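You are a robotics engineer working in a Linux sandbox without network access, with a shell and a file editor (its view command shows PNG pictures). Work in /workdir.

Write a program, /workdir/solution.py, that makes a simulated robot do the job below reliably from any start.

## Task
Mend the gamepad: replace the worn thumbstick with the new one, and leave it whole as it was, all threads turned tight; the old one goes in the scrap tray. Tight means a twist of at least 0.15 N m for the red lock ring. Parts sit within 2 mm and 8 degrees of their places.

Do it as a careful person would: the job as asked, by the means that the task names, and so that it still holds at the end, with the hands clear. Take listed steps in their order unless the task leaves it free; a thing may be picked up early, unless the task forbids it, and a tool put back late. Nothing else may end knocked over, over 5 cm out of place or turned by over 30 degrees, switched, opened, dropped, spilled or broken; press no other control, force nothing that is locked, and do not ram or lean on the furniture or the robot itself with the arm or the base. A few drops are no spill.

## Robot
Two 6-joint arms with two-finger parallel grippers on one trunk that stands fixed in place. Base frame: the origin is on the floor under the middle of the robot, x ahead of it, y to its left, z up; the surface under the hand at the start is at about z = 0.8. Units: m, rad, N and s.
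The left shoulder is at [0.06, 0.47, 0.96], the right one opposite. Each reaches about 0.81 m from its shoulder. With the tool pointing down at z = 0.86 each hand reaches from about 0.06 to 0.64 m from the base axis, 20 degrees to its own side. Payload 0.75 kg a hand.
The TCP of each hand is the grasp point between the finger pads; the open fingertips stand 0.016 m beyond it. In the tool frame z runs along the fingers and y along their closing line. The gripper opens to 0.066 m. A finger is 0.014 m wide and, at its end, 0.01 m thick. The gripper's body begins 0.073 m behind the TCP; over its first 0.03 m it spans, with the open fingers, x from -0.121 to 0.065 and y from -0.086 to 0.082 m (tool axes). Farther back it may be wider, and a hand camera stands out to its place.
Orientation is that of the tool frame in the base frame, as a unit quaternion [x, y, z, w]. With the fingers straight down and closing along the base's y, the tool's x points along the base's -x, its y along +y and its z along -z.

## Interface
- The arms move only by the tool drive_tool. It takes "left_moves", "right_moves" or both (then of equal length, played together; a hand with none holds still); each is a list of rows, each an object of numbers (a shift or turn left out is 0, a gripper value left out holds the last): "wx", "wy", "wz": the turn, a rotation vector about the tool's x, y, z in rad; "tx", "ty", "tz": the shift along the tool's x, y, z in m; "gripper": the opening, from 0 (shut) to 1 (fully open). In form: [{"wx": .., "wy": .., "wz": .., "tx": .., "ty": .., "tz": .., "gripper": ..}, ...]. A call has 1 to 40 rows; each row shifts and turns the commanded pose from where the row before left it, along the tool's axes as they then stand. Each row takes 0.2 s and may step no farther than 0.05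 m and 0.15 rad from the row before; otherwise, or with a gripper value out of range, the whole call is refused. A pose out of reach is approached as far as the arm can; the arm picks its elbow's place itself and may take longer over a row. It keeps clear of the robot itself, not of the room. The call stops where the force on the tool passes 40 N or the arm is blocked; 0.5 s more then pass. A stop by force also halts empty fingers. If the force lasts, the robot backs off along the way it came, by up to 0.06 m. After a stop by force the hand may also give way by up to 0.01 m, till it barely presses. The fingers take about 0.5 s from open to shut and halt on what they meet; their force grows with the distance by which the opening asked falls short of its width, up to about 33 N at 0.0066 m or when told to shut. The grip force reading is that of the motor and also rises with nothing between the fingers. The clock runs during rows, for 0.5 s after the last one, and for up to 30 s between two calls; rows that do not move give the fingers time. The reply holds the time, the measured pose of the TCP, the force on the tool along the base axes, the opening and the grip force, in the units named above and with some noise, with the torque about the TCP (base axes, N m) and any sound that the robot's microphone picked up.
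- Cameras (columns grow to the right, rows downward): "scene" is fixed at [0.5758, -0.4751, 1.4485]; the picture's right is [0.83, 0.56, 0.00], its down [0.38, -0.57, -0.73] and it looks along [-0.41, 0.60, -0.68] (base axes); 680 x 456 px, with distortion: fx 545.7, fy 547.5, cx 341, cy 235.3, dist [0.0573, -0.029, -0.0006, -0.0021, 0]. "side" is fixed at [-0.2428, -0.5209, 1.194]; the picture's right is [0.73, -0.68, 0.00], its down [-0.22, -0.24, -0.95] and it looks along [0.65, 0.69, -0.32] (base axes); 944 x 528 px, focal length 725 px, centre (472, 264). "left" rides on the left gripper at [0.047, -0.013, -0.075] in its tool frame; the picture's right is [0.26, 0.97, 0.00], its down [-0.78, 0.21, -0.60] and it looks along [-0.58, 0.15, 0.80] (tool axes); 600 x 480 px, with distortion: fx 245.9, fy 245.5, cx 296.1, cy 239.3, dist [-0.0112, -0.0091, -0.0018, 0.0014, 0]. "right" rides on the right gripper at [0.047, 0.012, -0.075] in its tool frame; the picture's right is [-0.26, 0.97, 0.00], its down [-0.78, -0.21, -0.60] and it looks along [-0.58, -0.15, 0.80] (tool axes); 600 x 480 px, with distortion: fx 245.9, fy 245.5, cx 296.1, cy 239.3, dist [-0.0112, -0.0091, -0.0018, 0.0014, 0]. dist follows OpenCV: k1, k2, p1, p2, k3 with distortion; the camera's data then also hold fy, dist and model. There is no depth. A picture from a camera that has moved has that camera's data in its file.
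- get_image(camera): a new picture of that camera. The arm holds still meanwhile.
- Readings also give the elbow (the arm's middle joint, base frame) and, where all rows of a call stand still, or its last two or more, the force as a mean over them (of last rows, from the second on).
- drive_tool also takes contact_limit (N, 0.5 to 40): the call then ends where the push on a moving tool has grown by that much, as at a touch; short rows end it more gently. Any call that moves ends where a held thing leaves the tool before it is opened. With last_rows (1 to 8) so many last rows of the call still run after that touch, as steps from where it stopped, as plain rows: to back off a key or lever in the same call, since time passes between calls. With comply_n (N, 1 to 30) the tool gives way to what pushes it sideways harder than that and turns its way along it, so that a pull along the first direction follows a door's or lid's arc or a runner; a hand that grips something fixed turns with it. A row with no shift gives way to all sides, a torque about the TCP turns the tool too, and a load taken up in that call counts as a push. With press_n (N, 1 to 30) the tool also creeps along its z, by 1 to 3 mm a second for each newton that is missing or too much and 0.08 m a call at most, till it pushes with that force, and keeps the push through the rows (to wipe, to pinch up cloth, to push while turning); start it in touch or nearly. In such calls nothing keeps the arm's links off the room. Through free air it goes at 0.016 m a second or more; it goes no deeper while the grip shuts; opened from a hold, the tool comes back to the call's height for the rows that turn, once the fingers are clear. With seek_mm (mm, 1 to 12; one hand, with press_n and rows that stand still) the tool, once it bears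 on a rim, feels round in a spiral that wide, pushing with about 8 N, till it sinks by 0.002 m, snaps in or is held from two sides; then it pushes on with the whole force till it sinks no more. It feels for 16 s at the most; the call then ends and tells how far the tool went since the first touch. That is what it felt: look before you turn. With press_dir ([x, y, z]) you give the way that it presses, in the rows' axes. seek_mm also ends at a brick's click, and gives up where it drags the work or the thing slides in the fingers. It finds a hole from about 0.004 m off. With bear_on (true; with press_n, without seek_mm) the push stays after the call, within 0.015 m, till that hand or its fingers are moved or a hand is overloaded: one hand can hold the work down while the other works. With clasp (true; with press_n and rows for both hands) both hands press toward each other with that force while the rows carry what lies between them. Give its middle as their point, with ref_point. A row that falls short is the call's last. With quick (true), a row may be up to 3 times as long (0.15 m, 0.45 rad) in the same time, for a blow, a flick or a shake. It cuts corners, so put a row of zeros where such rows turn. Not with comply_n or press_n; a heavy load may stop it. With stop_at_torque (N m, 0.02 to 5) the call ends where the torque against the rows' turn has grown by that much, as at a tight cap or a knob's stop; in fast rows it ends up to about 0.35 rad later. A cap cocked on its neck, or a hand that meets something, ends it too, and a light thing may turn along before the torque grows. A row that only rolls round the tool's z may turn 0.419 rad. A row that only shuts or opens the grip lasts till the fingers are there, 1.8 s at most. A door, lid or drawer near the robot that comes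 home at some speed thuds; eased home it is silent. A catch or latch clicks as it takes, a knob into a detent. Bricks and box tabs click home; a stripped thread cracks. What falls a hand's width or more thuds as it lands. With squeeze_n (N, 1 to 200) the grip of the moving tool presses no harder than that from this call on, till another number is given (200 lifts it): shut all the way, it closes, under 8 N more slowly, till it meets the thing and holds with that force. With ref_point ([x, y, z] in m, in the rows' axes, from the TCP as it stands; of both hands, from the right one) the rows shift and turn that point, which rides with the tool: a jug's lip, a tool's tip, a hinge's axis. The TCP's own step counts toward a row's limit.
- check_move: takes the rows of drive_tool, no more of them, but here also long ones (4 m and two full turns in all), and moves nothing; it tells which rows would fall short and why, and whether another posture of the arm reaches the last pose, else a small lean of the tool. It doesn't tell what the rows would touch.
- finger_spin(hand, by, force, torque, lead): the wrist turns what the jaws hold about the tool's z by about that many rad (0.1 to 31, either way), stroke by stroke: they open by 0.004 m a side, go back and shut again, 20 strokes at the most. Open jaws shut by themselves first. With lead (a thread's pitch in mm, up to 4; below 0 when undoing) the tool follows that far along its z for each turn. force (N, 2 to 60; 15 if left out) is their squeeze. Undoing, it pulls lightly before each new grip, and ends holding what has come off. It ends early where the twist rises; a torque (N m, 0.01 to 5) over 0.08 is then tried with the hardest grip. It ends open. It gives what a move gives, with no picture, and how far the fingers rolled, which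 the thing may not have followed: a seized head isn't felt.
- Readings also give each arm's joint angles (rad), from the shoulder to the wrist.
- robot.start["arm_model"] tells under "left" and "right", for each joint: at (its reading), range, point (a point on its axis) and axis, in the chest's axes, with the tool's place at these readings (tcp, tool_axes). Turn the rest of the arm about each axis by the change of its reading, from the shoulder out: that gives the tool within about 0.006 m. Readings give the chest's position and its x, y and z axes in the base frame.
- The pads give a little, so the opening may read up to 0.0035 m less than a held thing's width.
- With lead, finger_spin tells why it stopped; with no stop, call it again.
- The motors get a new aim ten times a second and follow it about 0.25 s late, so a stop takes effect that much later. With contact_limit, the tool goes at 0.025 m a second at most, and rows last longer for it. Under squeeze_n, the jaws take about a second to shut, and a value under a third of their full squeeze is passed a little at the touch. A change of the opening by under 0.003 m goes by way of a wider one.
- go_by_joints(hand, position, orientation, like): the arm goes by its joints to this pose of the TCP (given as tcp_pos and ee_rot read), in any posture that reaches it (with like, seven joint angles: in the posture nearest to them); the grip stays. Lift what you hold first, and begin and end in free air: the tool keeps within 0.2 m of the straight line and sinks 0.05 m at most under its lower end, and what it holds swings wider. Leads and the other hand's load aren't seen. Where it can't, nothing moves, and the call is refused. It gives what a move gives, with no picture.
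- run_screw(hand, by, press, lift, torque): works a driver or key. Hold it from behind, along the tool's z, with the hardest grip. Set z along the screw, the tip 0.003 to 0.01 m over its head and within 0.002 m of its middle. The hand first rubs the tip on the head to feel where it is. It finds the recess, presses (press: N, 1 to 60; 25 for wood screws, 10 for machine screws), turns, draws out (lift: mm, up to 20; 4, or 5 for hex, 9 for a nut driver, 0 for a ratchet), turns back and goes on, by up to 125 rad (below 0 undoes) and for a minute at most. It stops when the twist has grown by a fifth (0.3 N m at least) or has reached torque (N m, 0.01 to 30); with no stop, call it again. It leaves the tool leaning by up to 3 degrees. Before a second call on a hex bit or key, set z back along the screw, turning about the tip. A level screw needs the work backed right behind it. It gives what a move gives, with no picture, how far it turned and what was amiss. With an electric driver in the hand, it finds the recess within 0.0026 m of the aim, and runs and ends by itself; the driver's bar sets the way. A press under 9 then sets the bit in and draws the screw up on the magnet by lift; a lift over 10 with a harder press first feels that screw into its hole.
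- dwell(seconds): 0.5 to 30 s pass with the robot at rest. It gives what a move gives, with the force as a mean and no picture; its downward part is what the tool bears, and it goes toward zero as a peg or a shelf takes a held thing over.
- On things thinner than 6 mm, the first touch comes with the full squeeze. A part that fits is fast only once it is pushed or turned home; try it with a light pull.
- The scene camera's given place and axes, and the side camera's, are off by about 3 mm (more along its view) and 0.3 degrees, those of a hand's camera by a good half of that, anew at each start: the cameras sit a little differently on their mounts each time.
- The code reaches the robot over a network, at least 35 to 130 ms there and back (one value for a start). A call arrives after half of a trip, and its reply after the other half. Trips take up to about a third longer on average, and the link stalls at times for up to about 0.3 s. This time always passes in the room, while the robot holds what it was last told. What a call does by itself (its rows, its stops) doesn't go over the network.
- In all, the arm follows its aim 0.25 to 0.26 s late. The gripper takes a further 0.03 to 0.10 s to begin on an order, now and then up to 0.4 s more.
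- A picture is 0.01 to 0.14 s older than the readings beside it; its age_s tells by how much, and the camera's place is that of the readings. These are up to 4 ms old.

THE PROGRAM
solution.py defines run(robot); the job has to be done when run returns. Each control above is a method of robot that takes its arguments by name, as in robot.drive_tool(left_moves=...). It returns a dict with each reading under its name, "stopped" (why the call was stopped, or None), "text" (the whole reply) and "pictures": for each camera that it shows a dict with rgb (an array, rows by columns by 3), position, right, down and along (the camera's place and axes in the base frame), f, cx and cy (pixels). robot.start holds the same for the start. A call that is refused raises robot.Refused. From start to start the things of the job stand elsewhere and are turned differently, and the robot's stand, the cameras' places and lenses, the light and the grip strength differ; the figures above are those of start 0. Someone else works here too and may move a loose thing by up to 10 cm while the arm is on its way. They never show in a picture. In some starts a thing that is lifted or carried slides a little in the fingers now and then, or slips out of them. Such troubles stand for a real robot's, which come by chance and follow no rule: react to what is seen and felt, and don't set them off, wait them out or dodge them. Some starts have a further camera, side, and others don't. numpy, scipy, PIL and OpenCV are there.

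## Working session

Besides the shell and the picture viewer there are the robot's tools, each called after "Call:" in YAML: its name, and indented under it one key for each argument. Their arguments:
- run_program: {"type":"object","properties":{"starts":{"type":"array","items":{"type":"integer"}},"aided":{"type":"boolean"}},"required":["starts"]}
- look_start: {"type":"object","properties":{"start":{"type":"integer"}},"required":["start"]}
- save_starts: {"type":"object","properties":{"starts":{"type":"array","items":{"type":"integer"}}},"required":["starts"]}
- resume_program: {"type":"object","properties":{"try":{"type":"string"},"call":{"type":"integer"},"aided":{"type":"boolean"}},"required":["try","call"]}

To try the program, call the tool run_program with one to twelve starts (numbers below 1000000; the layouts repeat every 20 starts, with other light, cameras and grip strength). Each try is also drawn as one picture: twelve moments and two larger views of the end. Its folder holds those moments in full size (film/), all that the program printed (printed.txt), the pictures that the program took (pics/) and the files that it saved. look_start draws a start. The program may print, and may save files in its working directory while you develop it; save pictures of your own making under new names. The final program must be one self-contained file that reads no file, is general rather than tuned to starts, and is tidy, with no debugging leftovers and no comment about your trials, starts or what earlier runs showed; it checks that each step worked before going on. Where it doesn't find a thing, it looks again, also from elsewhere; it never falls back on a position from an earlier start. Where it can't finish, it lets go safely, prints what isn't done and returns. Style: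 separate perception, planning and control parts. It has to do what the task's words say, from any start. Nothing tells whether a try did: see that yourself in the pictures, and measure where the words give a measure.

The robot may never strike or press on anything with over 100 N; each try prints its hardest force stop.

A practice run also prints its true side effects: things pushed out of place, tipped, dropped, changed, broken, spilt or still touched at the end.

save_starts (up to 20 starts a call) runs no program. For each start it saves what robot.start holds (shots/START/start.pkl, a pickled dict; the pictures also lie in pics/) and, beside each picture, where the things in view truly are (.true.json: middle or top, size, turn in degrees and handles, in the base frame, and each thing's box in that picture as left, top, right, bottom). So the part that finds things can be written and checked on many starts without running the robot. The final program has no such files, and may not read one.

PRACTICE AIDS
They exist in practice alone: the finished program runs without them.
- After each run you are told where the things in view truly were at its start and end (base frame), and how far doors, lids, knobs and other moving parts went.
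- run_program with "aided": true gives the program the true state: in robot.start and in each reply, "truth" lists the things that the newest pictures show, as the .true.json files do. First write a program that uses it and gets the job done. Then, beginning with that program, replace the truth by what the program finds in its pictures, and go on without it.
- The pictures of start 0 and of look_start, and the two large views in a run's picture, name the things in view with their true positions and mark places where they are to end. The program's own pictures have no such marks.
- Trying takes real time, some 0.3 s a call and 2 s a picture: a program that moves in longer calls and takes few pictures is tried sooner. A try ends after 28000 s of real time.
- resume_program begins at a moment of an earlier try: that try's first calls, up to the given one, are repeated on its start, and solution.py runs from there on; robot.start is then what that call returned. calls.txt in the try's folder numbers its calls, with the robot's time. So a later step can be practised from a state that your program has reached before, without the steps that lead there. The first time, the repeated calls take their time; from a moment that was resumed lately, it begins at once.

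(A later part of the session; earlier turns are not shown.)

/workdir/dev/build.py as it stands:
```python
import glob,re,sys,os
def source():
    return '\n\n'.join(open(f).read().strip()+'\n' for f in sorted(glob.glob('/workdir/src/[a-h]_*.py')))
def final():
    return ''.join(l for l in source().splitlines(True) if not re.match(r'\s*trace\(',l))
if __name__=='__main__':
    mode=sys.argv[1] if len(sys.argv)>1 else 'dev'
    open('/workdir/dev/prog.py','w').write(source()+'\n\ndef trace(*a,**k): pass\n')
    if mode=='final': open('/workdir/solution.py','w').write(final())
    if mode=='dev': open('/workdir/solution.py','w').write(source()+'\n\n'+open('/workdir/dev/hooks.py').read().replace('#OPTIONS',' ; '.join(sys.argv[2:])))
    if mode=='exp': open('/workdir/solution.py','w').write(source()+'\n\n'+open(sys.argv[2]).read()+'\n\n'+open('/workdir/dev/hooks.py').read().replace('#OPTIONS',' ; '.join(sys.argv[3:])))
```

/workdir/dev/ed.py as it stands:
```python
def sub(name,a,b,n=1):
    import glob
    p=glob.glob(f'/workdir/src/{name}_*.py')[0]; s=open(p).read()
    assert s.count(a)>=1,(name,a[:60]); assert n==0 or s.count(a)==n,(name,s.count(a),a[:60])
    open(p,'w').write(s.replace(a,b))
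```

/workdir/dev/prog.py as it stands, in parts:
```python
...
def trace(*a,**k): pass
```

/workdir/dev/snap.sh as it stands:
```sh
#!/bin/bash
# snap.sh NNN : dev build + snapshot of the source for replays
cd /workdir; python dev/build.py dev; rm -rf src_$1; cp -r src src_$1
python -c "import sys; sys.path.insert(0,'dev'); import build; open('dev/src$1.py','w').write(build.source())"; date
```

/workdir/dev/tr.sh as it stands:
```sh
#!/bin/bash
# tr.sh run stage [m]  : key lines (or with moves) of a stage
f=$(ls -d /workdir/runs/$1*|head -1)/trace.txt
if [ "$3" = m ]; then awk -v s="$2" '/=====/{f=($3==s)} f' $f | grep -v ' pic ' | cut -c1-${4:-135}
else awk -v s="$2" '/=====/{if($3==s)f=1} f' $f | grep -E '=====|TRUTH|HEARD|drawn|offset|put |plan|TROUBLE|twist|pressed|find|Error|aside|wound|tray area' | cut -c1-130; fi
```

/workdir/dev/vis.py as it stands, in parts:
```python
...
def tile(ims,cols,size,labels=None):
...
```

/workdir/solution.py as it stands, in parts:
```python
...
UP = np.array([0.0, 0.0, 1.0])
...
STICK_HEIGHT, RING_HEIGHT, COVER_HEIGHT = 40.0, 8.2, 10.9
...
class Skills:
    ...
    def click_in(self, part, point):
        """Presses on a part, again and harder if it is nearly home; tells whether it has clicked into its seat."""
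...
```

```bash
cd /workdir; python - <<'E'
import glob,re,numpy as np
rows=[]
for f in sorted(glob.glob('runs/04[0-5]_start*/trace.txt')):
    L=[l.split() for l in open(f)]; st=None; before=None; snap=False; pend=None
    for l in L:
        if len(l)<2: continue
        if l[1]=='=====': st=l[2]; snap=False
        if l[1]=='HEARD' and 'snap' in l[2]: snap=True
        if l[1]=='offset':
            if pend: rows.append((*pend,float(l[3]))); pend=None
            before=float(l[3]); was=snap
        if l[1]=='pressed': pend=(f.split('/')[1],st[:5],was,snap,before,float(l[3]))
for st in ('plug_','press'):
    for k in ((False,False),(False,True),(True,True)):
        R=np.array([r[4:] for r in rows if r[1]==st and r[2:4]==k])
        if len(R): print(st,k,len(R),'before',np.percentile(R[:,0],[0,10,50,90,100]).round(1),'felt',np.percentile(R[:,1],[0,10,50,90,100]).round(1),'after',np.percentile(R[:,2],[0,10,50,90,100]).round(1),'mean',np.percentile(R[:,1:].mean(1),[0,10,50,90,100]).round(1))
print([r for r in rows if not r[3] and (r[5]+r[6])/2<5])
E
dev/tr.sh 044_start229 remove_cover | head -5; dev/tr.sh 044_start229 scrap_worn_stick | head -6
```

```text
plug_ (False, False) 25 before [ 5.   5.9  6.9  7.6 16. ] felt [5.2 5.4 6.2 6.8 6.9] after [2.7 6.  6.7 7.8 8.7] mean [4.  5.9 6.4 7.2 7.8]
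plug_ (False, True) 55 before [3.4 4.2 6.3 7.8 8.4] felt [-1.4 -0.8  0.   0.9  1.2] after [-2.5  0.1  0.9  2.5  4. ] mean [-1.5 -0.2  0.5  1.7  2.5]
plug_ (True, True) 8 before [1.2 1.4 2.4 3.2 3.6] felt [-1.  -0.9 -0.5 -0.3 -0.2] after [0.2 0.3 0.8 1.3 1.5] mean [-0.3 -0.1  0.1  0.5  0.6]
press (False, True) 7 before [1.  1.1 1.2 1.4 1.4] felt [-0.8 -0.7 -0.2  0.4  0.4] after [-0.1 -0.   0.1  0.3  0.3] mean [-0.2 -0.2 -0.   0.2  0.2]
press (True, True) 47 before [-0.6 -0.2  0.1  0.3  0.6] felt [-1.4 -1.2 -0.6 -0.1  0.3] after [-0.5 -0.2  0.   0.3  0.4] mean [-0.7 -0.6 -0.3 -0.   0.1]
[('042_start219', 'plug_', False, False, 6.32, 5.24, 2.69)]
37 ===== remove_cover
37 plan cover left 2.15 51.68 [ 0.   0.  51.6] h-90.0 s180.0
66 TRUTH cover [ 0. -1. 37.] 0.00 0
67 HEARD pop
68 drawn 5.54 pad lifted 0.05
221 ===== scrap_worn_stick
221 plan worn thumbstick right 2.76 19.50 [ 1.  22.7 59.9] h-89.7 s135.0
263 TRUTH worn thumbstick [ 0. 27. 36.] 0.00 0
265 drawn -0.13 pad lifted 1.05
267 drawn 5.16 pad lifted 2.22
284 drawn 22.00 pad lifted 0.06
```

```bash
cd /workdir/dev; python - <<'E'
from ed import sub
sub('g','''    def click_in(self, part, point):
        """Presses on a part, again and harder if it is nearly home; tells whether it has clicked into its seat."""
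''','''    def click_in(self, part, point, home):
        """Presses on a part, again and harder if it is nearly home; tells whether it has clicked into its seat.

        A click may go unheard, so a part also counts as home if the harder push leaves it under that height.
        """
''')
sub('g','''        return self.rig.latched
''','''        return self.rig.latched or height < home
''')
sub('h','self.hands.click_in(self.new, STICK_HEIGHT * UP)','self.hands.click_in(self.new, STICK_HEIGHT * UP, home=2.8)')
sub('h','self.hands.click_in(self.cover, np.array([0, 2, COVER_HEIGHT]))','self.hands.click_in(self.cover, np.array([0, 2, COVER_HEIGHT]), home=0.7)')
E
python lint.py 120; ./snap.sh 046; python build.py final; cd ..; python -c "import solution; print(solution.run)"; grep -n "trace\|open(\|pickle\|truth" solution.py; md5sum solution.py
```

```text
2073 lines; over 120: 0 over 130: 0
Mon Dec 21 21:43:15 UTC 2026
<function run at 0x7f6269036660>
bb22e615f384e36d68ee511d2409352e  solution.py
```

Call:
run_program:
  starts: [244,245,246,247,248,249,250,251,252,253,254,255]

```text
start 244: the program ran to its end; ended at 939 s after 721 calls; force stops 0; side effects: none; picture: runs/046_start244/film.png
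truly, at the start (base frame, m): new thumbstick middle [0.342, -0.071, 0.82], turned -45.0 degrees; red lock ring middle [0.413, 0.071, 0.835], turned -90.0 degrees; black oval cover middle [0.413, 0.045, 0.837], turned -90.0 degrees; worn thumbstick middle [0.413, 0.071, 0.836], turned -90.0 degrees; pad scrap top [0.382, -0.203, 0.804], turned -90.0 degrees; spare part block middle [0.375, -0.107, 0.806], turned -90.0 degrees; scrap tray middle [0.382, -0.203, 0.811], turned -90.0 degrees; repair card middle [0.504, -0.16, 0.85], turned -90.0 degrees; white gamepad middle [0.417, 0.045, 0.826], turned -90.0 degrees; white trackball middle [0.497, 0.199, 0.818], turned -89.0 degrees; blue parts tray middle [0.497, 0.199, 0.808], turned -89.0 degrees; steel parts dish middle [0.65, -0.18, 0.821], turned -90.0 degrees; kitchen scale tare button middle [0.614, 0.285, 0.819], slid to -0.0 (shut 0.0, open 0.002)
truly, at the end (base frame, m): new thumbstick middle [0.412, 0.072, 0.836], turned -89.0 degrees; red lock ring middle [0.412, 0.072, 0.835], turned -121.0 degrees; black oval cover middle [0.412, 0.046, 0.837], turned -89.0 degrees; worn thumbstick middle [0.376, -0.194, 0.814], turned 121.0 degrees; pad scrap top [0.383, -0.202, 0.804], turned -90.0 degrees; scrap tray middle [0.383, -0.202, 0.811], turned -90.0 degrees; white trackball middle [0.497, 0.199, 0.818], turned -89.0 degrees; spare part block middle [0.375, -0.107, 0.806], turned -90.0 degrees; blue parts tray middle [0.497, 0.199, 0.808], turned -89.0 degrees; repair card middle [0.504, -0.16, 0.85], turned -90.0 degrees
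truly, parts that move: kitchen scale tare button slides from 0 (shut) to 2 (open) mm: -0 at the start, -0 to -0 on the way, -0 at the end; cell tester key slides from 0 (shut) to 2 (open) mm: -0 at the start, -0 to -0 on the way, -0 at the end; sprung contact slides from 0 (shut) to 5 (open) mm: -0 at the start, -0 to -0 on the way, -0 at the end; top drawer slides from 0 (shut) to 315 (open) mm: 0 at the start, 0 to 0 on the way, 0 at the end; second drawer slides from 0 (shut) to 315 (open) mm: 0 at the start, 0 to 0 on the way, 0 at the end
The gamepad is mended.

start 245: the program ran to its end; ended at 852 s after 604 calls; force stops 0; side effects: none; picture: runs/046_start245/film.png
truly, at the start (base frame, m): new thumbstick middle [0.237, 0.001, 0.82], turned -165.0 degrees; red lock ring middle [0.313, 0.071, 0.835], turned -90.0 degrees; black oval cover middle [0.313, 0.045, 0.837], turned -90.0 degrees; worn thumbstick middle [0.313, 0.071, 0.836], turned -90.0 degrees; pad scrap top [0.282, -0.203, 0.804], turned -90.0 degrees; repair card middle [0.402, -0.165, 0.85], turned -83.0 degrees; spare part block middle [0.275, -0.107, 0.806], turned -90.0 degrees; scrap tray middle [0.282, -0.203, 0.811], turned -90.0 degrees; white gamepad middle [0.317, 0.045, 0.826], turned -90.0 degrees; steel parts dish middle [0.55, -0.18, 0.821], turned -90.0 degrees; white trackball middle [0.437, 0.144, 0.818], turned -102.0 degrees; blue parts tray middle [0.437, 0.144, 0.808], turned -102.0 degrees; white battery cell middle [0.629, -0.05, 0.807], turned -90.0 degrees; purple battery cell middle [0.659, -0.05, 0.807], turned -90.0 degrees; cell tester key middle [0.638, 0.042, 0.818], slid to -0.0 (shut 0.0, open 0.002); kitchen scale tare button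 middle [0.514, 0.285, 0.819], slid to -0.0 (shut 0.0, open 0.002)
truly, at the end (base frame, m): new thumbstick middle [0.313, 0.071, 0.836], turned 88.0 degrees; red lock ring middle [0.313, 0.071, 0.835], turned 116.0 degrees; black oval cover middle [0.313, 0.045, 0.837], turned -92.0 degrees; worn thumbstick middle [0.282, -0.186, 0.814], turned 92.0 degrees; pad scrap top [0.283, -0.202, 0.804], turned -90.0 degrees; scrap tray middle [0.283, -0.202, 0.811], turned -90.0 degrees; repair card middle [0.402, -0.165, 0.85], turned -83.0 degrees; spare part block middle [0.275, -0.107, 0.806], turned -90.0 degrees; white trackball middle [0.437, 0.144, 0.818], turned -102.0 degrees; blue parts tray middle [0.437, 0.144, 0.808], turned -102.0 degrees; gamepad back shell middle [0.525, 0.587, 0.821], turned -90.0 degrees; left rear paddle middle [0.525, 0.627, 0.83], slid to -0.0 (shut 0.0, open 0.001); white gamepad middle [0.317, 0.045, 0.826], turned -92.0 degrees; kitchen scale middle [0.6, 0.34, 0.809], turned -90.0 degrees; steel parts dish middle [0.55, -0.18, 0.821], turned -90.0 degrees
truly, parts that move: cell tester key slides from 0 (shut) to 2 (open) mm: -0 at the start, -0 to -0 on the way, -0 at the end; kitchen scale tare button slides from 0 (shut) to 2 (open) mm: -0 at the start, -0 to -0 on the way, -0 at the end; left rear paddle slides from 0 (shut) to 1 (open) mm: -0 at the start, -0 to -0 on the way, -0 at the end; sprung contact slides from 0 (shut) to 5 (open) mm: -0 at the start, -0 to -0 on the way, -0 at the end; top drawer slides from 0 (shut) to 315 (open) mm: 0 at the start, 0 to 0 on the way, 0 at the end
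The gamepad is mended.

start 246: the program ran to its end; ended at 880 s after 660 calls; force stops 0; side effects: none; picture: runs/046_start246/film.png
truly, at the start (base frame, m): new thumbstick middle [0.279, 0.015, 0.82], turned -87.0 degrees; red lock ring middle [0.363, 0.021, 0.835], turned -90.0 degrees; black oval cover middle [0.363, -0.005, 0.837], turned -90.0 degrees; worn thumbstick middle [0.363, 0.021, 0.836], turned -90.0 degrees; pad scrap top [0.332, -0.253, 0.804], turned -90.0 degrees; white trackball middle [0.404, 0.183, 0.818], turned -71.0 degrees; white gamepad middle [0.367, -0.005, 0.826], turned -90.0 degrees; blue parts tray middle [0.404, 0.183, 0.808], turned -71.0 degrees; spare part block middle [0.325, -0.157, 0.806], turned -90.0 degrees; scrap tray middle [0.332, -0.253, 0.811], turned -90.0 degrees; repair card middle [0.453, -0.21, 0.85], turned -87.0 degrees; kitchen scale tare button middle [0.564, 0.235, 0.819], slid to -0.0 (shut 0.0, open 0.002); grey resin ball cup middle [0.67, 0.12, 0.806], turned -90.0 degrees; cell tester key middle [0.688, -0.008, 0.818], slid to -0.0 (shut 0.0, open 0.002); kitchen scale middle [0.65, 0.29, 0.809], turned -90.0 degrees; steel parts dish middle [0.6, -0.23, 0.821], turned -90.0 degrees
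truly, at the end (base frame, m): new thumbstick middle [0.362, 0.022, 0.836], turned -87.0 degrees; red lock ring middle [0.362, 0.022, 0.835], turned -51.0 degrees; black oval cover middle [0.362, -0.004, 0.837], turned -88.0 degrees; worn thumbstick middle [0.334, -0.239, 0.814], turned 78.0 degrees; pad scrap top [0.332, -0.252, 0.804], turned -90.0 degrees; scrap tray middle [0.332, -0.252, 0.811], turned -90.0 degrees; spare part block middle [0.325, -0.157, 0.806], turned -90.0 degrees; repair card middle [0.453, -0.21, 0.85], turned -87.0 degrees; white trackball middle [0.404, 0.183, 0.818], turned -71.0 degrees; blue parts tray middle [0.404, 0.183, 0.808], turned -71.0 degrees; gamepad back shell middle [0.575, 0.537, 0.821], turned -90.0 degrees; kitchen scale tare button middle [0.564, 0.235, 0.819], slid to -0.0 (shut 0.0, open 0.002); left rear paddle middle [0.575, 0.577, 0.83], slid to -0.0 (shut 0.0, open 0.001)
truly, parts that move: kitchen scale tare button slides from 0 (shut) to 2 (open) mm: -0 at the start, -0 to -0 on the way, -0 at the end; cell tester key slides from 0 (shut) to 2 (open) mm: -0 at the start, -0 to -0 on the way, -0 at the end; left rear paddle slides from 0 (shut) to 1 (open) mm: -0 at the start, -0 to -0 on the way, -0 at the end; sprung contact slides from 0 (shut) to 5 (open) mm: -0 at the start, -0 to -0 on the way, -0 at the end; top drawer slides from 0 (shut) to 315 (open) mm: 0 at the start, 0 to 0 on the way, 0 at the end
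remove ring: something is in the way of the fingers at the lock ring
The gamepad is mended.

start 247: the program ran to its end; ended at 781 s after 564 calls; force stops 0; side effects: none; picture: runs/046_start247/film.png
truly, at the start (base frame, m): new thumbstick middle [0.233, 0.086, 0.82], turned 49.0 degrees; red lock ring middle [0.313, 0.171, 0.835], turned -90.0 degrees; black oval cover middle [0.313, 0.145, 0.837], turned -90.0 degrees; worn thumbstick middle [0.313, 0.171, 0.836], turned -90.0 degrees; pad scrap top [0.282, -0.103, 0.804], turned -90.0 degrees; repair card middle [0.387, -0.072, 0.85], turned -90.0 degrees; spare part block middle [0.275, -0.007, 0.806], turned -90.0 degrees; scrap tray middle [0.282, -0.103, 0.811], turned -90.0 degrees; white gamepad middle [0.317, 0.145, 0.826], turned -90.0 degrees; white trackball middle [0.43, 0.261, 0.818], turned -87.0 degrees; blue parts tray middle [0.43, 0.261, 0.808], turned -87.0 degrees; kitchen scale tare button middle [0.514, 0.385, 0.819], slid to -0.0 (shut 0.0, open 0.002); steel parts dish middle [0.55, -0.08, 0.821], turned -90.0 degrees; grey resin ball cup middle [0.62, 0.27, 0.806], turned -90.0 degrees; kitchen scale middle [0.6, 0.44, 0.809], turned -90.0 degrees; white battery cell middle [0.629, 0.05, 0.807], turned -90.0 degrees
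truly, at the end (base frame, m): new thumbstick middle [0.312, 0.172, 0.836], turned 92.0 degrees; red lock ring middle [0.312, 0.172, 0.835], turned 178.0 degrees; black oval cover middle [0.312, 0.146, 0.837], turned -88.0 degrees; worn thumbstick middle [0.279, -0.091, 0.814], turned 118.0 degrees; pad scrap top [0.282, -0.103, 0.804], turned -90.0 degrees; white trackball middle [0.43, 0.261, 0.818], turned -87.0 degrees; blue parts tray middle [0.43, 0.261, 0.808], turned -87.0 degrees; white gamepad middle [0.316, 0.146, 0.826], turned -88.0 degrees; scrap tray middle [0.282, -0.103, 0.811], turned -90.0 degrees; repair card middle [0.387, -0.072, 0.85], turned -90.0 degrees; kitchen scale middle [0.6, 0.44, 0.809], turned -90.0 degrees
truly, parts that move: kitchen scale tare button slides from 0 (shut) to 2 (open) mm: -0 at the start, -0 to -0 on the way, -0 at the end; cell tester key slides from 0 (shut) to 2 (open) mm: -0 at the start, -0 to -0 on the way, -0 at the end; sprung contact slides from 0 (shut) to 5 (open) mm: -0 at the start, -0 to -0 on the way, -0 at the end; top drawer slides from 0 (shut) to 315 (open) mm: 0 at the start, 0 to 0 on the way, 0 at the end
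The gamepad is mended.

start 248: the program ran to its end; ended at 826 s after 598 calls; force stops 0; side effects: none; picture: runs/046_start248/film.png
truly, at the start (base frame, m): new thumbstick middle [0.255, -0.1, 0.825], turned -80.0 degrees; red lock ring middle [0.313, 0.071, 0.835], turned -90.0 degrees; black oval cover middle [0.313, 0.045, 0.837], turned -90.0 degrees; worn thumbstick middle [0.313, 0.071, 0.836], turned -90.0 degrees; pad scrap top [0.282, -0.203, 0.804], turned -90.0 degrees; repair card middle [0.404, -0.16, 0.85], turned -90.0 degrees; white trackball middle [0.361, 0.188, 0.818], turned -103.0 degrees; white gamepad middle [0.317, 0.045, 0.826], turned -90.0 degrees; blue parts tray middle [0.361, 0.188, 0.808], turned -103.0 degrees; scrap tray middle [0.282, -0.203, 0.811], turned -90.0 degrees; spare part block middle [0.255, -0.1, 0.806], turned -80.0 degrees; steel parts dish middle [0.55, -0.18, 0.821], turned -90.0 degrees; kitchen scale tare button middle [0.514, 0.285, 0.819], slid to -0.0 (shut 0.0, open 0.002); grey resin ball cup middle [0.62, 0.17, 0.806], turned -90.0 degrees; cell tester key middle [0.638, 0.042, 0.818], slid to -0.0 (shut 0.0, open 0.002); white battery cell middle [0.629, -0.05, 0.807], turned -90.0 degrees
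truly, at the end (base frame, m): new thumbstick middle [0.313, 0.071, 0.836], turned -91.0 degrees; red lock ring middle [0.313, 0.071, 0.835], turned 112.0 degrees; black oval cover middle [0.312, 0.045, 0.837], turned -92.0 degrees; worn thumbstick middle [0.282, -0.192, 0.814], turned 81.0 degrees; pad scrap top [0.281, -0.204, 0.804], turned -90.0 degrees; scrap tray middle [0.281, -0.204, 0.811], turned -90.0 degrees; white trackball middle [0.361, 0.188, 0.818], turned -103.0 degrees; blue parts tray middle [0.361, 0.188, 0.808], turned -103.0 degrees; repair card middle [0.404, -0.16, 0.85], turned -90.0 degrees; spare part block middle [0.254, -0.099, 0.806], turned -80.0 degrees; right rear paddle middle [0.525, 0.547, 0.83], slid to -0.0 (shut 0.0, open 0.001); gamepad back shell middle [0.525, 0.587, 0.821], turned -90.0 degrees; left rear paddle middle [0.525, 0.627, 0.83], slid to -0.0 (shut 0.0, open 0.001); white gamepad middle [0.316, 0.045, 0.826], turned -92.0 degrees; kitchen scale middle [0.6, 0.34, 0.809], turned -90.0 degrees; steel parts dish middle [0.55, -0.18, 0.821], turned -90.0 degrees
truly, parts that move: kitchen scale tare button slides from 0 (shut) to 2 (open) mm: -0 at the start, -0 to -0 on the way, -0 at the end; cell tester key slides from 0 (shut) to 2 (open) mm: -0 at the start, -0 to -0 on the way, -0 at the end; right rear paddle slides from 0 (shut) to 1 (open) mm: -0 at the start, -0 to -0 on the way, -0 at the end; left rear paddle slides from 0 (shut) to 1 (open) mm: -0 at the start, -0 to -0 on the way, -0 at the end; sprung contact slides from 0 (shut) to 5 (open) mm: -0 at the start, -0 to -0 on the way, -0 at the end
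The gamepad is mended.

start 249: the program ran to its end; ended at 797 s after 595 calls; force stops 0; side effects: none; picture: runs/046_start249/film.png
truly, at the start (base frame, m): new thumbstick middle [0.384, 0.223, 0.82], turned 54.0 degrees; red lock ring middle [0.363, 0.121, 0.835], turned -90.0 degrees; black oval cover middle [0.363, 0.095, 0.837], turned -90.0 degrees; worn thumbstick middle [0.363, 0.121, 0.836], turned -90.0 degrees; pad scrap top [0.332, -0.153, 0.804], turned -90.0 degrees; white trackball middle [0.362, 0.292, 0.818], turned -102.0 degrees; blue parts tray middle [0.362, 0.292, 0.808], turned -102.0 degrees; spare part block middle [0.325, -0.057, 0.806], turned -90.0 degrees; scrap tray middle [0.332, -0.153, 0.811], turned -90.0 degrees; repair card middle [0.445, -0.109, 0.85], turned -85.0 degrees; white gamepad middle [0.367, 0.095, 0.826], turned -90.0 degrees; kitchen scale tare button middle [0.564, 0.335, 0.819], slid to -0.0 (shut 0.0, open 0.002); kitchen scale middle [0.65, 0.39, 0.809], turned -90.0 degrees; steel parts dish middle [0.6, -0.13, 0.821], turned -90.0 degrees; grey resin ball cup middle [0.67, 0.22, 0.806], turned -90.0 degrees
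truly, at the end (base frame, m): new thumbstick middle [0.363, 0.122, 0.836], turned 90.0 degrees; red lock ring middle [0.363, 0.122, 0.835], turned 174.0 degrees; black oval cover middle [0.363, 0.096, 0.837], turned -91.0 degrees; worn thumbstick middle [0.345, -0.143, 0.814], turned -28.0 degrees; pad scrap top [0.332, -0.153, 0.804], turned -90.0 degrees; white trackball middle [0.362, 0.292, 0.818], turned -102.0 degrees; blue parts tray middle [0.362, 0.292, 0.808], turned -102.0 degrees; scrap tray middle [0.332, -0.153, 0.811], turned -90.0 degrees; white gamepad middle [0.367, 0.096, 0.826], turned -90.0 degrees; kitchen scale tare button middle [0.564, 0.335, 0.819], slid to -0.0 (shut 0.0, open 0.002); repair card middle [0.445, -0.109, 0.85], turned -85.0 degrees; spare part block middle [0.325, -0.057, 0.806], turned -90.0 degrees
truly, parts that move: kitchen scale tare button slides from 0 (shut) to 2 (open) mm: -0 at the start, -0 to -0 on the way, -0 at the end; cell tester key slides from 0 (shut) to 2 (open) mm: -0 at the start, -0 to -0 on the way, -0 at the end; sprung contact slides from 0 (shut) to 5 (open) mm: -0 at the start, -0 to -0 on the way, -0 at the end; top drawer slides from 0 (shut) to 315 (open) mm: 0 at the start, 0 to 0 on the way, 0 at the end; curing time dial turns from 0 (shut) to 180 (open) degrees: 0 at the start, 0 to 0 on the way, 0 at the end
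scrap worn stick: the worn thumbstick did not come free
scrap worn stick: the worn thumbstick is not seen where it was
scrap worn stick: the worn thumbstick is not in the tray
The gamepad is mended.

start 250: the program ran to its end; ended at 1021 s after 715 calls; force stops 0; side effects: none; picture: runs/046_start250/film.png
truly, at the start (base frame, m): new thumbstick middle [0.247, -0.018, 0.82], turned 125.0 degrees; red lock ring middle [0.313, 0.121, 0.835], turned -90.0 degrees; black oval cover middle [0.313, 0.095, 0.837], turned -90.0 degrees; worn thumbstick middle [0.313, 0.121, 0.836], turned -90.0 degrees; pad scrap top [0.282, -0.153, 0.804], turned -90.0 degrees; repair card middle [0.407, -0.112, 0.85], turned -92.0 degrees; scrap tray middle [0.282, -0.153, 0.811], turned -90.0 degrees; spare part block middle [0.275, -0.057, 0.806], turned -90.0 degrees; white trackball middle [0.44, 0.185, 0.818], turned -114.0 degrees; blue parts tray middle [0.44, 0.185, 0.808], turned -114.0 degrees; white gamepad middle [0.317, 0.095, 0.826], turned -90.0 degrees; steel parts dish middle [0.55, -0.13, 0.821], turned -90.0 degrees; kitchen scale tare button middle [0.514, 0.335, 0.819], slid to -0.0 (shut 0.0, open 0.002); grey resin ball cup middle [0.62, 0.22, 0.806], turned -90.0 degrees; kitchen scale middle [0.6, 0.39, 0.809], turned -90.0 degrees; white battery cell middle [0.629, 0.0, 0.807], turned -90.0 degrees
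truly, at the end (base frame, m): new thumbstick middle [0.313, 0.121, 0.836], turned 90.0 degrees; red lock ring middle [0.313, 0.121, 0.835], turned 172.0 degrees; black oval cover middle [0.312, 0.095, 0.837], turned -92.0 degrees; worn thumbstick middle [0.27, -0.138, 0.814], turned 121.0 degrees; pad scrap top [0.283, -0.151, 0.804], turned -90.0 degrees; scrap tray middle [0.283, -0.151, 0.811], turned -90.0 degrees; kitchen scale tare button middle [0.514, 0.335, 0.819], slid to -0.0 (shut 0.0, open 0.002); white trackball middle [0.44, 0.185, 0.818], turned -114.0 degrees; blue parts tray middle [0.44, 0.185, 0.808], turned -114.0 degrees; white gamepad middle [0.316, 0.095, 0.826], turned -92.0 degrees; repair card middle [0.407, -0.112, 0.85], turned -92.0 degrees; spare part block middle [0.275, -0.057, 0.806], turned -90.0 degrees; kitchen scale middle [0.6, 0.39, 0.809], turned -90.0 degrees; gamepad back shell middle [0.525, 0.637, 0.821], turned -90.0 degrees
truly, parts that move: kitchen scale tare button slides from 0 (shut) to 2 (open) mm: -0 at the start, -0 to -0 on the way, -0 at the end; cell tester key slides from 0 (shut) to 2 (open) mm: -0 at the start, -0 to -0 on the way, -0 at the end; sprung contact slides from 0 (shut) to 5 (open) mm: -0 at the start, -0 to -0 on the way, -0 at the end; top drawer slides from 0 (shut) to 315 (open) mm: 0 at the start, 0 to 0 on the way, 0 at the end
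remove cover: stopped in row 2 (left hand): the held thing left the tool; the commanded pose is now the measured one
remove cover: stopped in row 20 (left hand): the held thing left the tool; the commanded pose is now the measured one
press cover on: the cover is not seen where it was
The gamepad is mended.

start 251: the program ran to its end; ended at 831 s after 609 calls; force stops 0; side effects: none; picture: runs/046_start251/film.png
truly, at the start (base frame, m): new thumbstick middle [0.549, 0.056, 0.82], turned -82.0 degrees; red lock ring middle [0.413, 0.121, 0.835], turned -90.0 degrees; black oval cover middle [0.413, 0.095, 0.837], turned -90.0 degrees; worn thumbstick middle [0.413, 0.121, 0.836], turned -90.0 degrees; pad scrap top [0.382, -0.153, 0.804], turned -90.0 degrees; spare part block middle [0.375, -0.057, 0.806], turned -90.0 degrees; white gamepad middle [0.417, 0.095, 0.826], turned -90.0 degrees; scrap tray middle [0.382, -0.153, 0.811], turned -90.0 degrees; white trackball middle [0.517, 0.281, 0.818], turned -56.0 degrees; blue parts tray middle [0.517, 0.281, 0.808], turned -56.0 degrees; repair card middle [0.501, -0.117, 0.85], turned -84.0 degrees; kitchen scale tare button middle [0.614, 0.335, 0.819], slid to -0.0 (shut 0.0, open 0.002); grey resin ball cup middle [0.72, 0.22, 0.806], turned -90.0 degrees
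truly, at the end (base frame, m): new thumbstick middle [0.413, 0.122, 0.836], turned -89.0 degrees; red lock ring middle [0.413, 0.122, 0.835], turned 123.0 degrees; black oval cover middle [0.412, 0.096, 0.837], turned -91.0 degrees; worn thumbstick middle [0.384, -0.157, 0.824], turned -63.0 degrees; pad scrap top [0.382, -0.153, 0.804], turned -90.0 degrees; scrap tray middle [0.382, -0.153, 0.811], turned -90.0 degrees; white trackball middle [0.517, 0.281, 0.818], turned -56.0 degrees; blue parts tray middle [0.517, 0.281, 0.808], turned -56.0 degrees; white gamepad middle [0.416, 0.096, 0.826], turned -91.0 degrees; repair card middle [0.501, -0.117, 0.85], turned -84.0 degrees; spare part block middle [0.375, -0.057, 0.806], turned -90.0 degrees
truly, parts that move: kitchen scale tare button slides from 0 (shut) to 2 (open) mm: -0 at the start, -0 to -0 on the way, -0 at the end; cell tester key slides from 0 (shut) to 2 (open) mm: -0 at the start, -0 to -0 on the way, -0 at the end; sprung contact slides from 0 (shut) to 5 (open) mm: -0 at the start, -0 to -0 on the way, -0 at the end; top drawer slides from 0 (shut) to 315 (open) mm: 0 at the start, 0 to 0 on the way, 0 at the end
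The gamepad is mended.

start 252: the program ran to its end; ended at 807 s after 559 calls; force stops 0; side effects: none; picture: runs/046_start252/film.png
truly, at the start (base frame, m): new thumbstick middle [0.215, -0.159, 0.82], turned 134.0 degrees; red lock ring middle [0.313, 0.071, 0.835], turned -90.0 degrees; black oval cover middle [0.313, 0.045, 0.837], turned -90.0 degrees; worn thumbstick middle [0.313, 0.071, 0.836], turned -90.0 degrees; pad scrap top [0.282, -0.203, 0.804], turned -90.0 degrees; repair card middle [0.411, -0.175, 0.85], turned -90.0 degrees; spare part block middle [0.275, -0.107, 0.806], turned -90.0 degrees; scrap tray middle [0.282, -0.203, 0.811], turned -90.0 degrees; white gamepad middle [0.317, 0.045, 0.826], turned -90.0 degrees; steel parts dish middle [0.55, -0.18, 0.821], turned -90.0 degrees; white trackball middle [0.401, 0.234, 0.818], turned -105.0 degrees; blue parts tray middle [0.401, 0.234, 0.808], turned -105.0 degrees; white battery cell middle [0.629, -0.05, 0.807], turned -90.0 degrees; kitchen scale tare button middle [0.514, 0.285, 0.819], slid to -0.0 (shut 0.0, open 0.002); purple battery cell middle [0.659, -0.05, 0.807], turned -90.0 degrees; cell tester key middle [0.638, 0.042, 0.818], slid to -0.0 (shut 0.0, open 0.002)
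truly, at the end (base frame, m): new thumbstick middle [0.314, 0.071, 0.836], turned 88.0 degrees; red lock ring middle [0.314, 0.071, 0.835], turned -168.0 degrees; black oval cover middle [0.312, 0.045, 0.837], turned -92.0 degrees; worn thumbstick middle [0.283, -0.188, 0.814], turned 78.0 degrees; pad scrap top [0.282, -0.203, 0.804], turned -90.0 degrees; scrap tray middle [0.282, -0.203, 0.811], turned -90.0 degrees; white trackball middle [0.401, 0.234, 0.818], turned -105.0 degrees; blue parts tray middle [0.401, 0.234, 0.808], turned -105.0 degrees; repair card middle [0.411, -0.175, 0.85], turned -90.0 degrees; spare part block middle [0.275, -0.107, 0.806], turned -90.0 degrees; kitchen scale tare button middle [0.514, 0.285, 0.819], slid to -0.0 (shut 0.0, open 0.002); right rear paddle middle [0.525, 0.547, 0.83], slid to -0.0 (shut 0.0, open 0.001); gamepad back shell middle [0.525, 0.587, 0.821], turned -90.0 degrees; left rear paddle middle [0.525, 0.627, 0.83], slid to -0.0 (shut 0.0, open 0.001); white gamepad middle [0.316, 0.044, 0.826], turned -93.0 degrees; kitchen scale middle [0.6, 0.34, 0.809], turned -90.0 degrees
truly, parts that move: kitchen scale tare button slides from 0 (shut) to 2 (open) mm: -0 at the start, -0 to -0 on the way, -0 at the end; cell tester key slides from 0 (shut) to 2 (open) mm: -0 at the start, -0 to -0 on the way, -0 at the end; right rear paddle slides from 0 (shut) to 1 (open) mm: -0 at the start, -0 to -0 on the way, -0 at the end; left rear paddle slides from 0 (shut) to 1 (open) mm: -0 at the start, -0 to -0 on the way, -0 at the end; sprung contact slides from 0 (shut) to 5 (open) mm: -0 at the start, -0 to -0 on the way, -0 at the end
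press cover on: stopped in row 11 (left hand): the held thing left the tool; the commanded pose is now the measured one
The gamepad is mended.

start 253: the program ran to its end; ended at 847 s after 630 calls; force stops 0; side effects: none; picture: runs/046_start253/film.png
truly, at the start (base frame, m): new thumbstick middle [0.376, 0.123, 0.82], turned 174.0 degrees; red lock ring middle [0.313, 0.021, 0.835], turned -90.0 degrees; black oval cover middle [0.313, -0.005, 0.837], turned -90.0 degrees; worn thumbstick middle [0.313, 0.021, 0.836], turned -90.0 degrees; pad scrap top [0.282, -0.253, 0.804], turned -90.0 degrees; spare part block middle [0.275, -0.157, 0.806], turned -90.0 degrees; repair card middle [0.399, -0.228, 0.85], turned -84.0 degrees; white gamepad middle [0.317, -0.005, 0.826], turned -90.0 degrees; scrap tray middle [0.282, -0.253, 0.811], turned -90.0 degrees; white trackball middle [0.44, 0.081, 0.818], turned -87.0 degrees; blue parts tray middle [0.44, 0.081, 0.808], turned -87.0 degrees; steel parts dish middle [0.55, -0.23, 0.821], turned -90.0 degrees; kitchen scale tare button middle [0.514, 0.235, 0.819], slid to -0.0 (shut 0.0, open 0.002); white battery cell middle [0.629, -0.1, 0.807], turned -90.0 degrees; cell tester key middle [0.638, -0.008, 0.818], slid to -0.0 (shut 0.0, open 0.002); purple battery cell middle [0.659, -0.1, 0.807], turned -90.0 degrees
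truly, at the end (base frame, m): new thumbstick middle [0.313, 0.021, 0.836], turned 92.0 degrees; red lock ring middle [0.313, 0.021, 0.835], turned 159.0 degrees; black oval cover middle [0.313, -0.005, 0.837], turned -89.0 degrees; worn thumbstick middle [0.282, -0.239, 0.814], turned 87.0 degrees; pad scrap top [0.283, -0.251, 0.804], turned -90.0 degrees; scrap tray middle [0.283, -0.251, 0.811], turned -90.0 degrees; repair card middle [0.399, -0.228, 0.85], turned -84.0 degrees; spare part block middle [0.275, -0.157, 0.806], turned -90.0 degrees; gamepad back shell middle [0.525, 0.537, 0.821], turned -90.0 degrees; kitchen scale tare button middle [0.514, 0.235, 0.819], slid to -0.0 (shut 0.0, open 0.002); left rear paddle middle [0.525, 0.577, 0.83], slid to -0.0 (shut 0.0, open 0.001); steel parts dish middle [0.55, -0.23, 0.821], turned -90.0 degrees; white trackball middle [0.44, 0.081, 0.818], turned -87.0 degrees
truly, parts that move: kitchen scale tare button slides from 0 (shut) to 2 (open) mm: -0 at the start, -0 to -0 on the way, -0 at the end; cell tester key slides from 0 (shut) to 2 (open) mm: -0 at the start, -0 to -0 on the way, -0 at the end; left rear paddle slides from 0 (shut) to 1 (open) mm: -0 at the start, -0 to -0 on the way, -0 at the end; sprung contact slides from 0 (shut) to 5 (open) mm: -0 at the start, -0 to -0 on the way, -0 at the end; top drawer slides from 0 (shut) to 315 (open) mm: 0 at the start, 0 to 0 on the way, 0 at the end
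The gamepad is mended.

start 254: the program ran to its end; ended at 822 s after 580 calls; force stops 0; side effects: none; picture: runs/046_start254/film.png
truly, at the start (base frame, m): new thumbstick middle [0.267, 0.079, 0.82], turned 32.0 degrees; red lock ring middle [0.363, 0.221, 0.835], turned -90.0 degrees; black oval cover middle [0.363, 0.195, 0.837], turned -90.0 degrees; worn thumbstick middle [0.363, 0.221, 0.836], turned -90.0 degrees; pad scrap top [0.332, -0.053, 0.804], turned -90.0 degrees; white gamepad middle [0.367, 0.195, 0.826], turned -90.0 degrees; white trackball middle [0.383, 0.401, 0.818], turned -115.0 degrees; blue parts tray middle [0.383, 0.401, 0.808], turned -115.0 degrees; spare part block middle [0.325, 0.043, 0.806], turned -90.0 degrees; kitchen scale tare button middle [0.564, 0.435, 0.819], slid to -0.0 (shut 0.0, open 0.002); repair card middle [0.452, -0.012, 0.85], turned -91.0 degrees
truly, at the end (base frame, m): new thumbstick middle [0.364, 0.221, 0.836], turned 88.0 degrees; red lock ring middle [0.364, 0.221, 0.835], turned -167.0 degrees; black oval cover middle [0.363, 0.195, 0.837], turned -92.0 degrees; worn thumbstick middle [0.32, -0.053, 0.814], turned -96.0 degrees; pad scrap top [0.332, -0.053, 0.804], turned -90.0 degrees; white trackball middle [0.383, 0.401, 0.818], turned -115.0 degrees; blue parts tray middle [0.383, 0.401, 0.808], turned -115.0 degrees; white gamepad middle [0.367, 0.195, 0.826], turned -92.0 degrees; kitchen scale tare button middle [0.564, 0.435, 0.819], slid to -0.0 (shut 0.0, open 0.002); spare part block middle [0.325, 0.043, 0.806], turned -90.0 degrees
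truly, parts that move: kitchen scale tare button slides from 0 (shut) to 2 (open) mm: -0 at the start, -0 to -0 on the way, -0 at the end; cell tester key slides from 0 (shut) to 2 (open) mm: -0 at the start, -0 to -0 on the way, -0 at the end; sprung contact slides from 0 (shut) to 5 (open) mm: -0 at the start, -0 to -0 on the way, -0 at the end; top drawer slides from 0 (shut) to 315 (open) mm: 0 at the start, 0 to 0 on the way, 0 at the end; second drawer slides from 0 (shut) to 315 (open) mm: 0 at the start, 0 to 0 on the way, 0 at the end
scrap worn stick: the gamepad is not seen where it was
scrap worn stick: the gamepad is not seen where it was
The gamepad is mended.

start 255: the program ran to its end; ended at 857 s after 659 calls; force stops 0; side effects: none; picture: runs/046_start255/film.png
truly, at the start (base frame, m): new thumbstick middle [0.424, 0.042, 0.82], turned 56.0 degrees; red lock ring middle [0.313, 0.121, 0.835], turned -90.0 degrees; black oval cover middle [0.313, 0.095, 0.837], turned -90.0 degrees; worn thumbstick middle [0.313, 0.121, 0.836], turned -90.0 degrees; pad scrap top [0.282, -0.153, 0.804], turned -90.0 degrees; white trackball middle [0.39, 0.24, 0.818], turned -108.0 degrees; blue parts tray middle [0.39, 0.24, 0.808], turned -108.0 degrees; kitchen scale tare button middle [0.514, 0.335, 0.819], slid to -0.0 (shut 0.0, open 0.002); spare part block middle [0.275, -0.057, 0.806], turned -90.0 degrees; repair card middle [0.402, -0.125, 0.85], turned -91.0 degrees; white gamepad middle [0.317, 0.095, 0.826], turned -90.0 degrees; scrap tray middle [0.282, -0.153, 0.811], turned -90.0 degrees; grey resin ball cup middle [0.62, 0.22, 0.806], turned -90.0 degrees; kitchen scale middle [0.6, 0.39, 0.809], turned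 -90.0 degrees; sprung contact middle [0.669, 0.145, 0.824], slid to -0.0 (shut 0.0, open 0.005); cell tester key middle [0.638, 0.092, 0.818], slid to -0.0 (shut 0.0, open 0.002)
truly, at the end (base frame, m): new thumbstick middle [0.313, 0.121, 0.836], turned -89.0 degrees; red lock ring middle [0.313, 0.121, 0.835], turned -165.0 degrees; black oval cover middle [0.312, 0.095, 0.837], turned -91.0 degrees; worn thumbstick middle [0.271, -0.137, 0.814], turned 138.0 degrees; pad scrap top [0.282, -0.152, 0.804], turned -90.0 degrees; white trackball middle [0.39, 0.24, 0.818], turned -108.0 degrees; blue parts tray middle [0.39, 0.24, 0.808], turned -108.0 degrees; scrap tray middle [0.282, -0.152, 0.811], turned -90.0 degrees; kitchen scale tare button middle [0.514, 0.335, 0.819], slid to -0.0 (shut 0.0, open 0.002); white gamepad middle [0.316, 0.095, 0.826], turned -91.0 degrees; repair card middle [0.402, -0.125, 0.85], turned -91.0 degrees; spare part block middle [0.275, -0.057, 0.806], turned -90.0 degrees; kitchen scale middle [0.6, 0.39, 0.809], turned -90.0 degrees; gamepad back shell middle [0.525, 0.637, 0.821], turned -90.0 degrees
truly, parts that move: kitchen scale tare button slides from 0 (shut) to 2 (open) mm: -0 at the start, -0 to -0 on the way, -0 at the end; sprung contact slides from 0 (shut) to 5 (open) mm: -0 at the start, -0 to -0 on the way, -0 at the end; cell tester key slides from 0 (shut) to 2 (open) mm: -0 at the start, -0 to -0 on the way, -0 at the end
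The gamepad is mended.
```

```bash
cd /workdir; cp solution.py dev/final_046.py; ls runs/046_start254; head -c 600 runs/046_start254/calls.txt; echo; ls runs/046_start254/pics | grep png | tr '\n' ' '; cat dev/pics.py; cat runs/046_start254/printed.txt | head
```

```text
calls.txt
film
film.png
pics
printed.txt
solution.py
1 3.7 s go_by_joints
2 6.1 s drive_tool
3 7.1 s go_by_joints
4 12.2 s drive_tool
5 12.4 s get_image
6 14.9 s drive_tool
7 15.0 s get_image
8 17.6 s drive_tool
9 17.8 s get_image
10 20.3 s drive_tool
11 20.4 s get_image
12 25.3 s drive_tool
13 29.4 s drive_tool
14 29.5 s get_image
15 33.6 s drive_tool
16 33.8 s get_image
17 39.2 s drive_tool
18 39.3 s get_image
19 42.0 s drive_tool
20 42.2 s get_image
21 56.5 s drive_tool
22 62.4 s drive_tool
23 62.5 s get_image
24 64.4 s drive_tool
25 65.9 s drive_tool
26 67.2 s drive_tool
27 68.1 s drive_tool
28 68.9 s drive_tool
29 69.7 s drive_tool
30 70.6 
000_left.png 000_right.png 000_scene.png 000_side.png 007_right.png 009_right.png 012_right.png 014_right.png 018_left.png 021_left.png 024_left.png 026_left.png 031_right.png 049_left.png 051_left.png 063_left.png 077_left.png 083_left.png 085_left.png 088_left.png 102_left.png 107_left.png 112_left.png 114_left.png 132_left.png 141_left.png 150_left.png 158_left.png 166_left.png 174_left.png 183_left.png 191_left.png 199_left.png 203_left.png 210_left.png 212_left.png 214_left.png 216_left.png 230_left.png 234_left.png 240_right.png 250_left.png 252_left.png 254_left.png 258_right.png 267_left.png 269_left.png 271_left.png 275_right.png 294_left.png 297_left.png 308_left.png 323_left.png 328_left.png 331_left.png 333_left.png 342_left.png 350_right.png 354_left.png 356_left.png 371_left.png 373_left.png 377_left.png 380_left.png 393_left.png 397_left.png 401_left.png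 415_left.png 417_left.png 420_left.png 433_left.png 435_left.png 440_left.png 452_left.png 461_left.png 465_left.png 468_left.png 470_left.png 485_left.png 493_left.png 503_left.png 512_left.png 521_left.png 530_left.png 541_left.png 549_left.png 561_left.png 565_left.png 568_left.png 588_left.png 590_left.png 593_left.png 599_left.png 607_left.png 611_left.png 614_left.png 630_left.png import cv2,numpy as np,glob,sys,pickle
# pics.py run out call1 call2 ... : tiles the pictures of these calls (or the next one taken)
run,out,*ns=sys.argv[1:]
log=pickle.load(open(glob.glob(f'/workdir/runs/{run}')[0]+'/log.pkl','rb'))
def get(n):
    n=int(n)
    while log[n][0]!='get_image': n+=1
    p=list(log[n][2]['pictures'].values())[0]
    return cv2.putText((255*(cv2.resize(cv2.imdecode(p['rgb'],1)[...,::-1],(600,480))/255.)**0.75).astype(np.uint8).copy(),str(n),(5,25),0,0.9,(0,0,255),2)
ims=[get(n) for n in ns]
c=2 if len(ims) in(2,4) else min(3,len(ims))
while len(ims)%c: ims.append(ims[0]*0)
cv2.imwrite(f'/workdir/pics/{out}.png',np.vstack([np.hstack(ims[i:i+c]) for i in range(0,len(ims),c)]))
scrap worn stick: the gamepad is not seen where it was
scrap worn stick: the gamepad is not seen where it was
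The gamepad is mended.
```

```bash
cd /workdir; cat > dev/tile.py <<'E'
import cv2,numpy as np,glob,sys
# tile.py run out name1 name2 ... : tiles pictures of a final run
run,out,*ns=sys.argv[1:]
def get(n):
    f=glob.glob(f'/workdir/runs/{run}/pics/{int(n):03d}_*.png')[0]
    return cv2.putText((255*(cv2.resize(cv2.imread(f),(500,400))/255.)**0.75).astype(np.uint8).copy(),f.split('/')[-1][:-4],(5,25),0,0.8,(0,0,255),2)
ims=[get(n) for n in ns]
c=2 if len(ims) in(2,4) else min(3,len(ims))
while len(ims)%c: ims.append(ims[0]*0)
cv2.imwrite(f'/workdir/pics/{out}.png',np.vstack([np.hstack(ims[i:i+c]) for i in range(0,len(ims),c)]))
E
python dev/tile.py 046_start254 a 234 240 250 258 267 275 294 297 308
```

```text
(no output)
```

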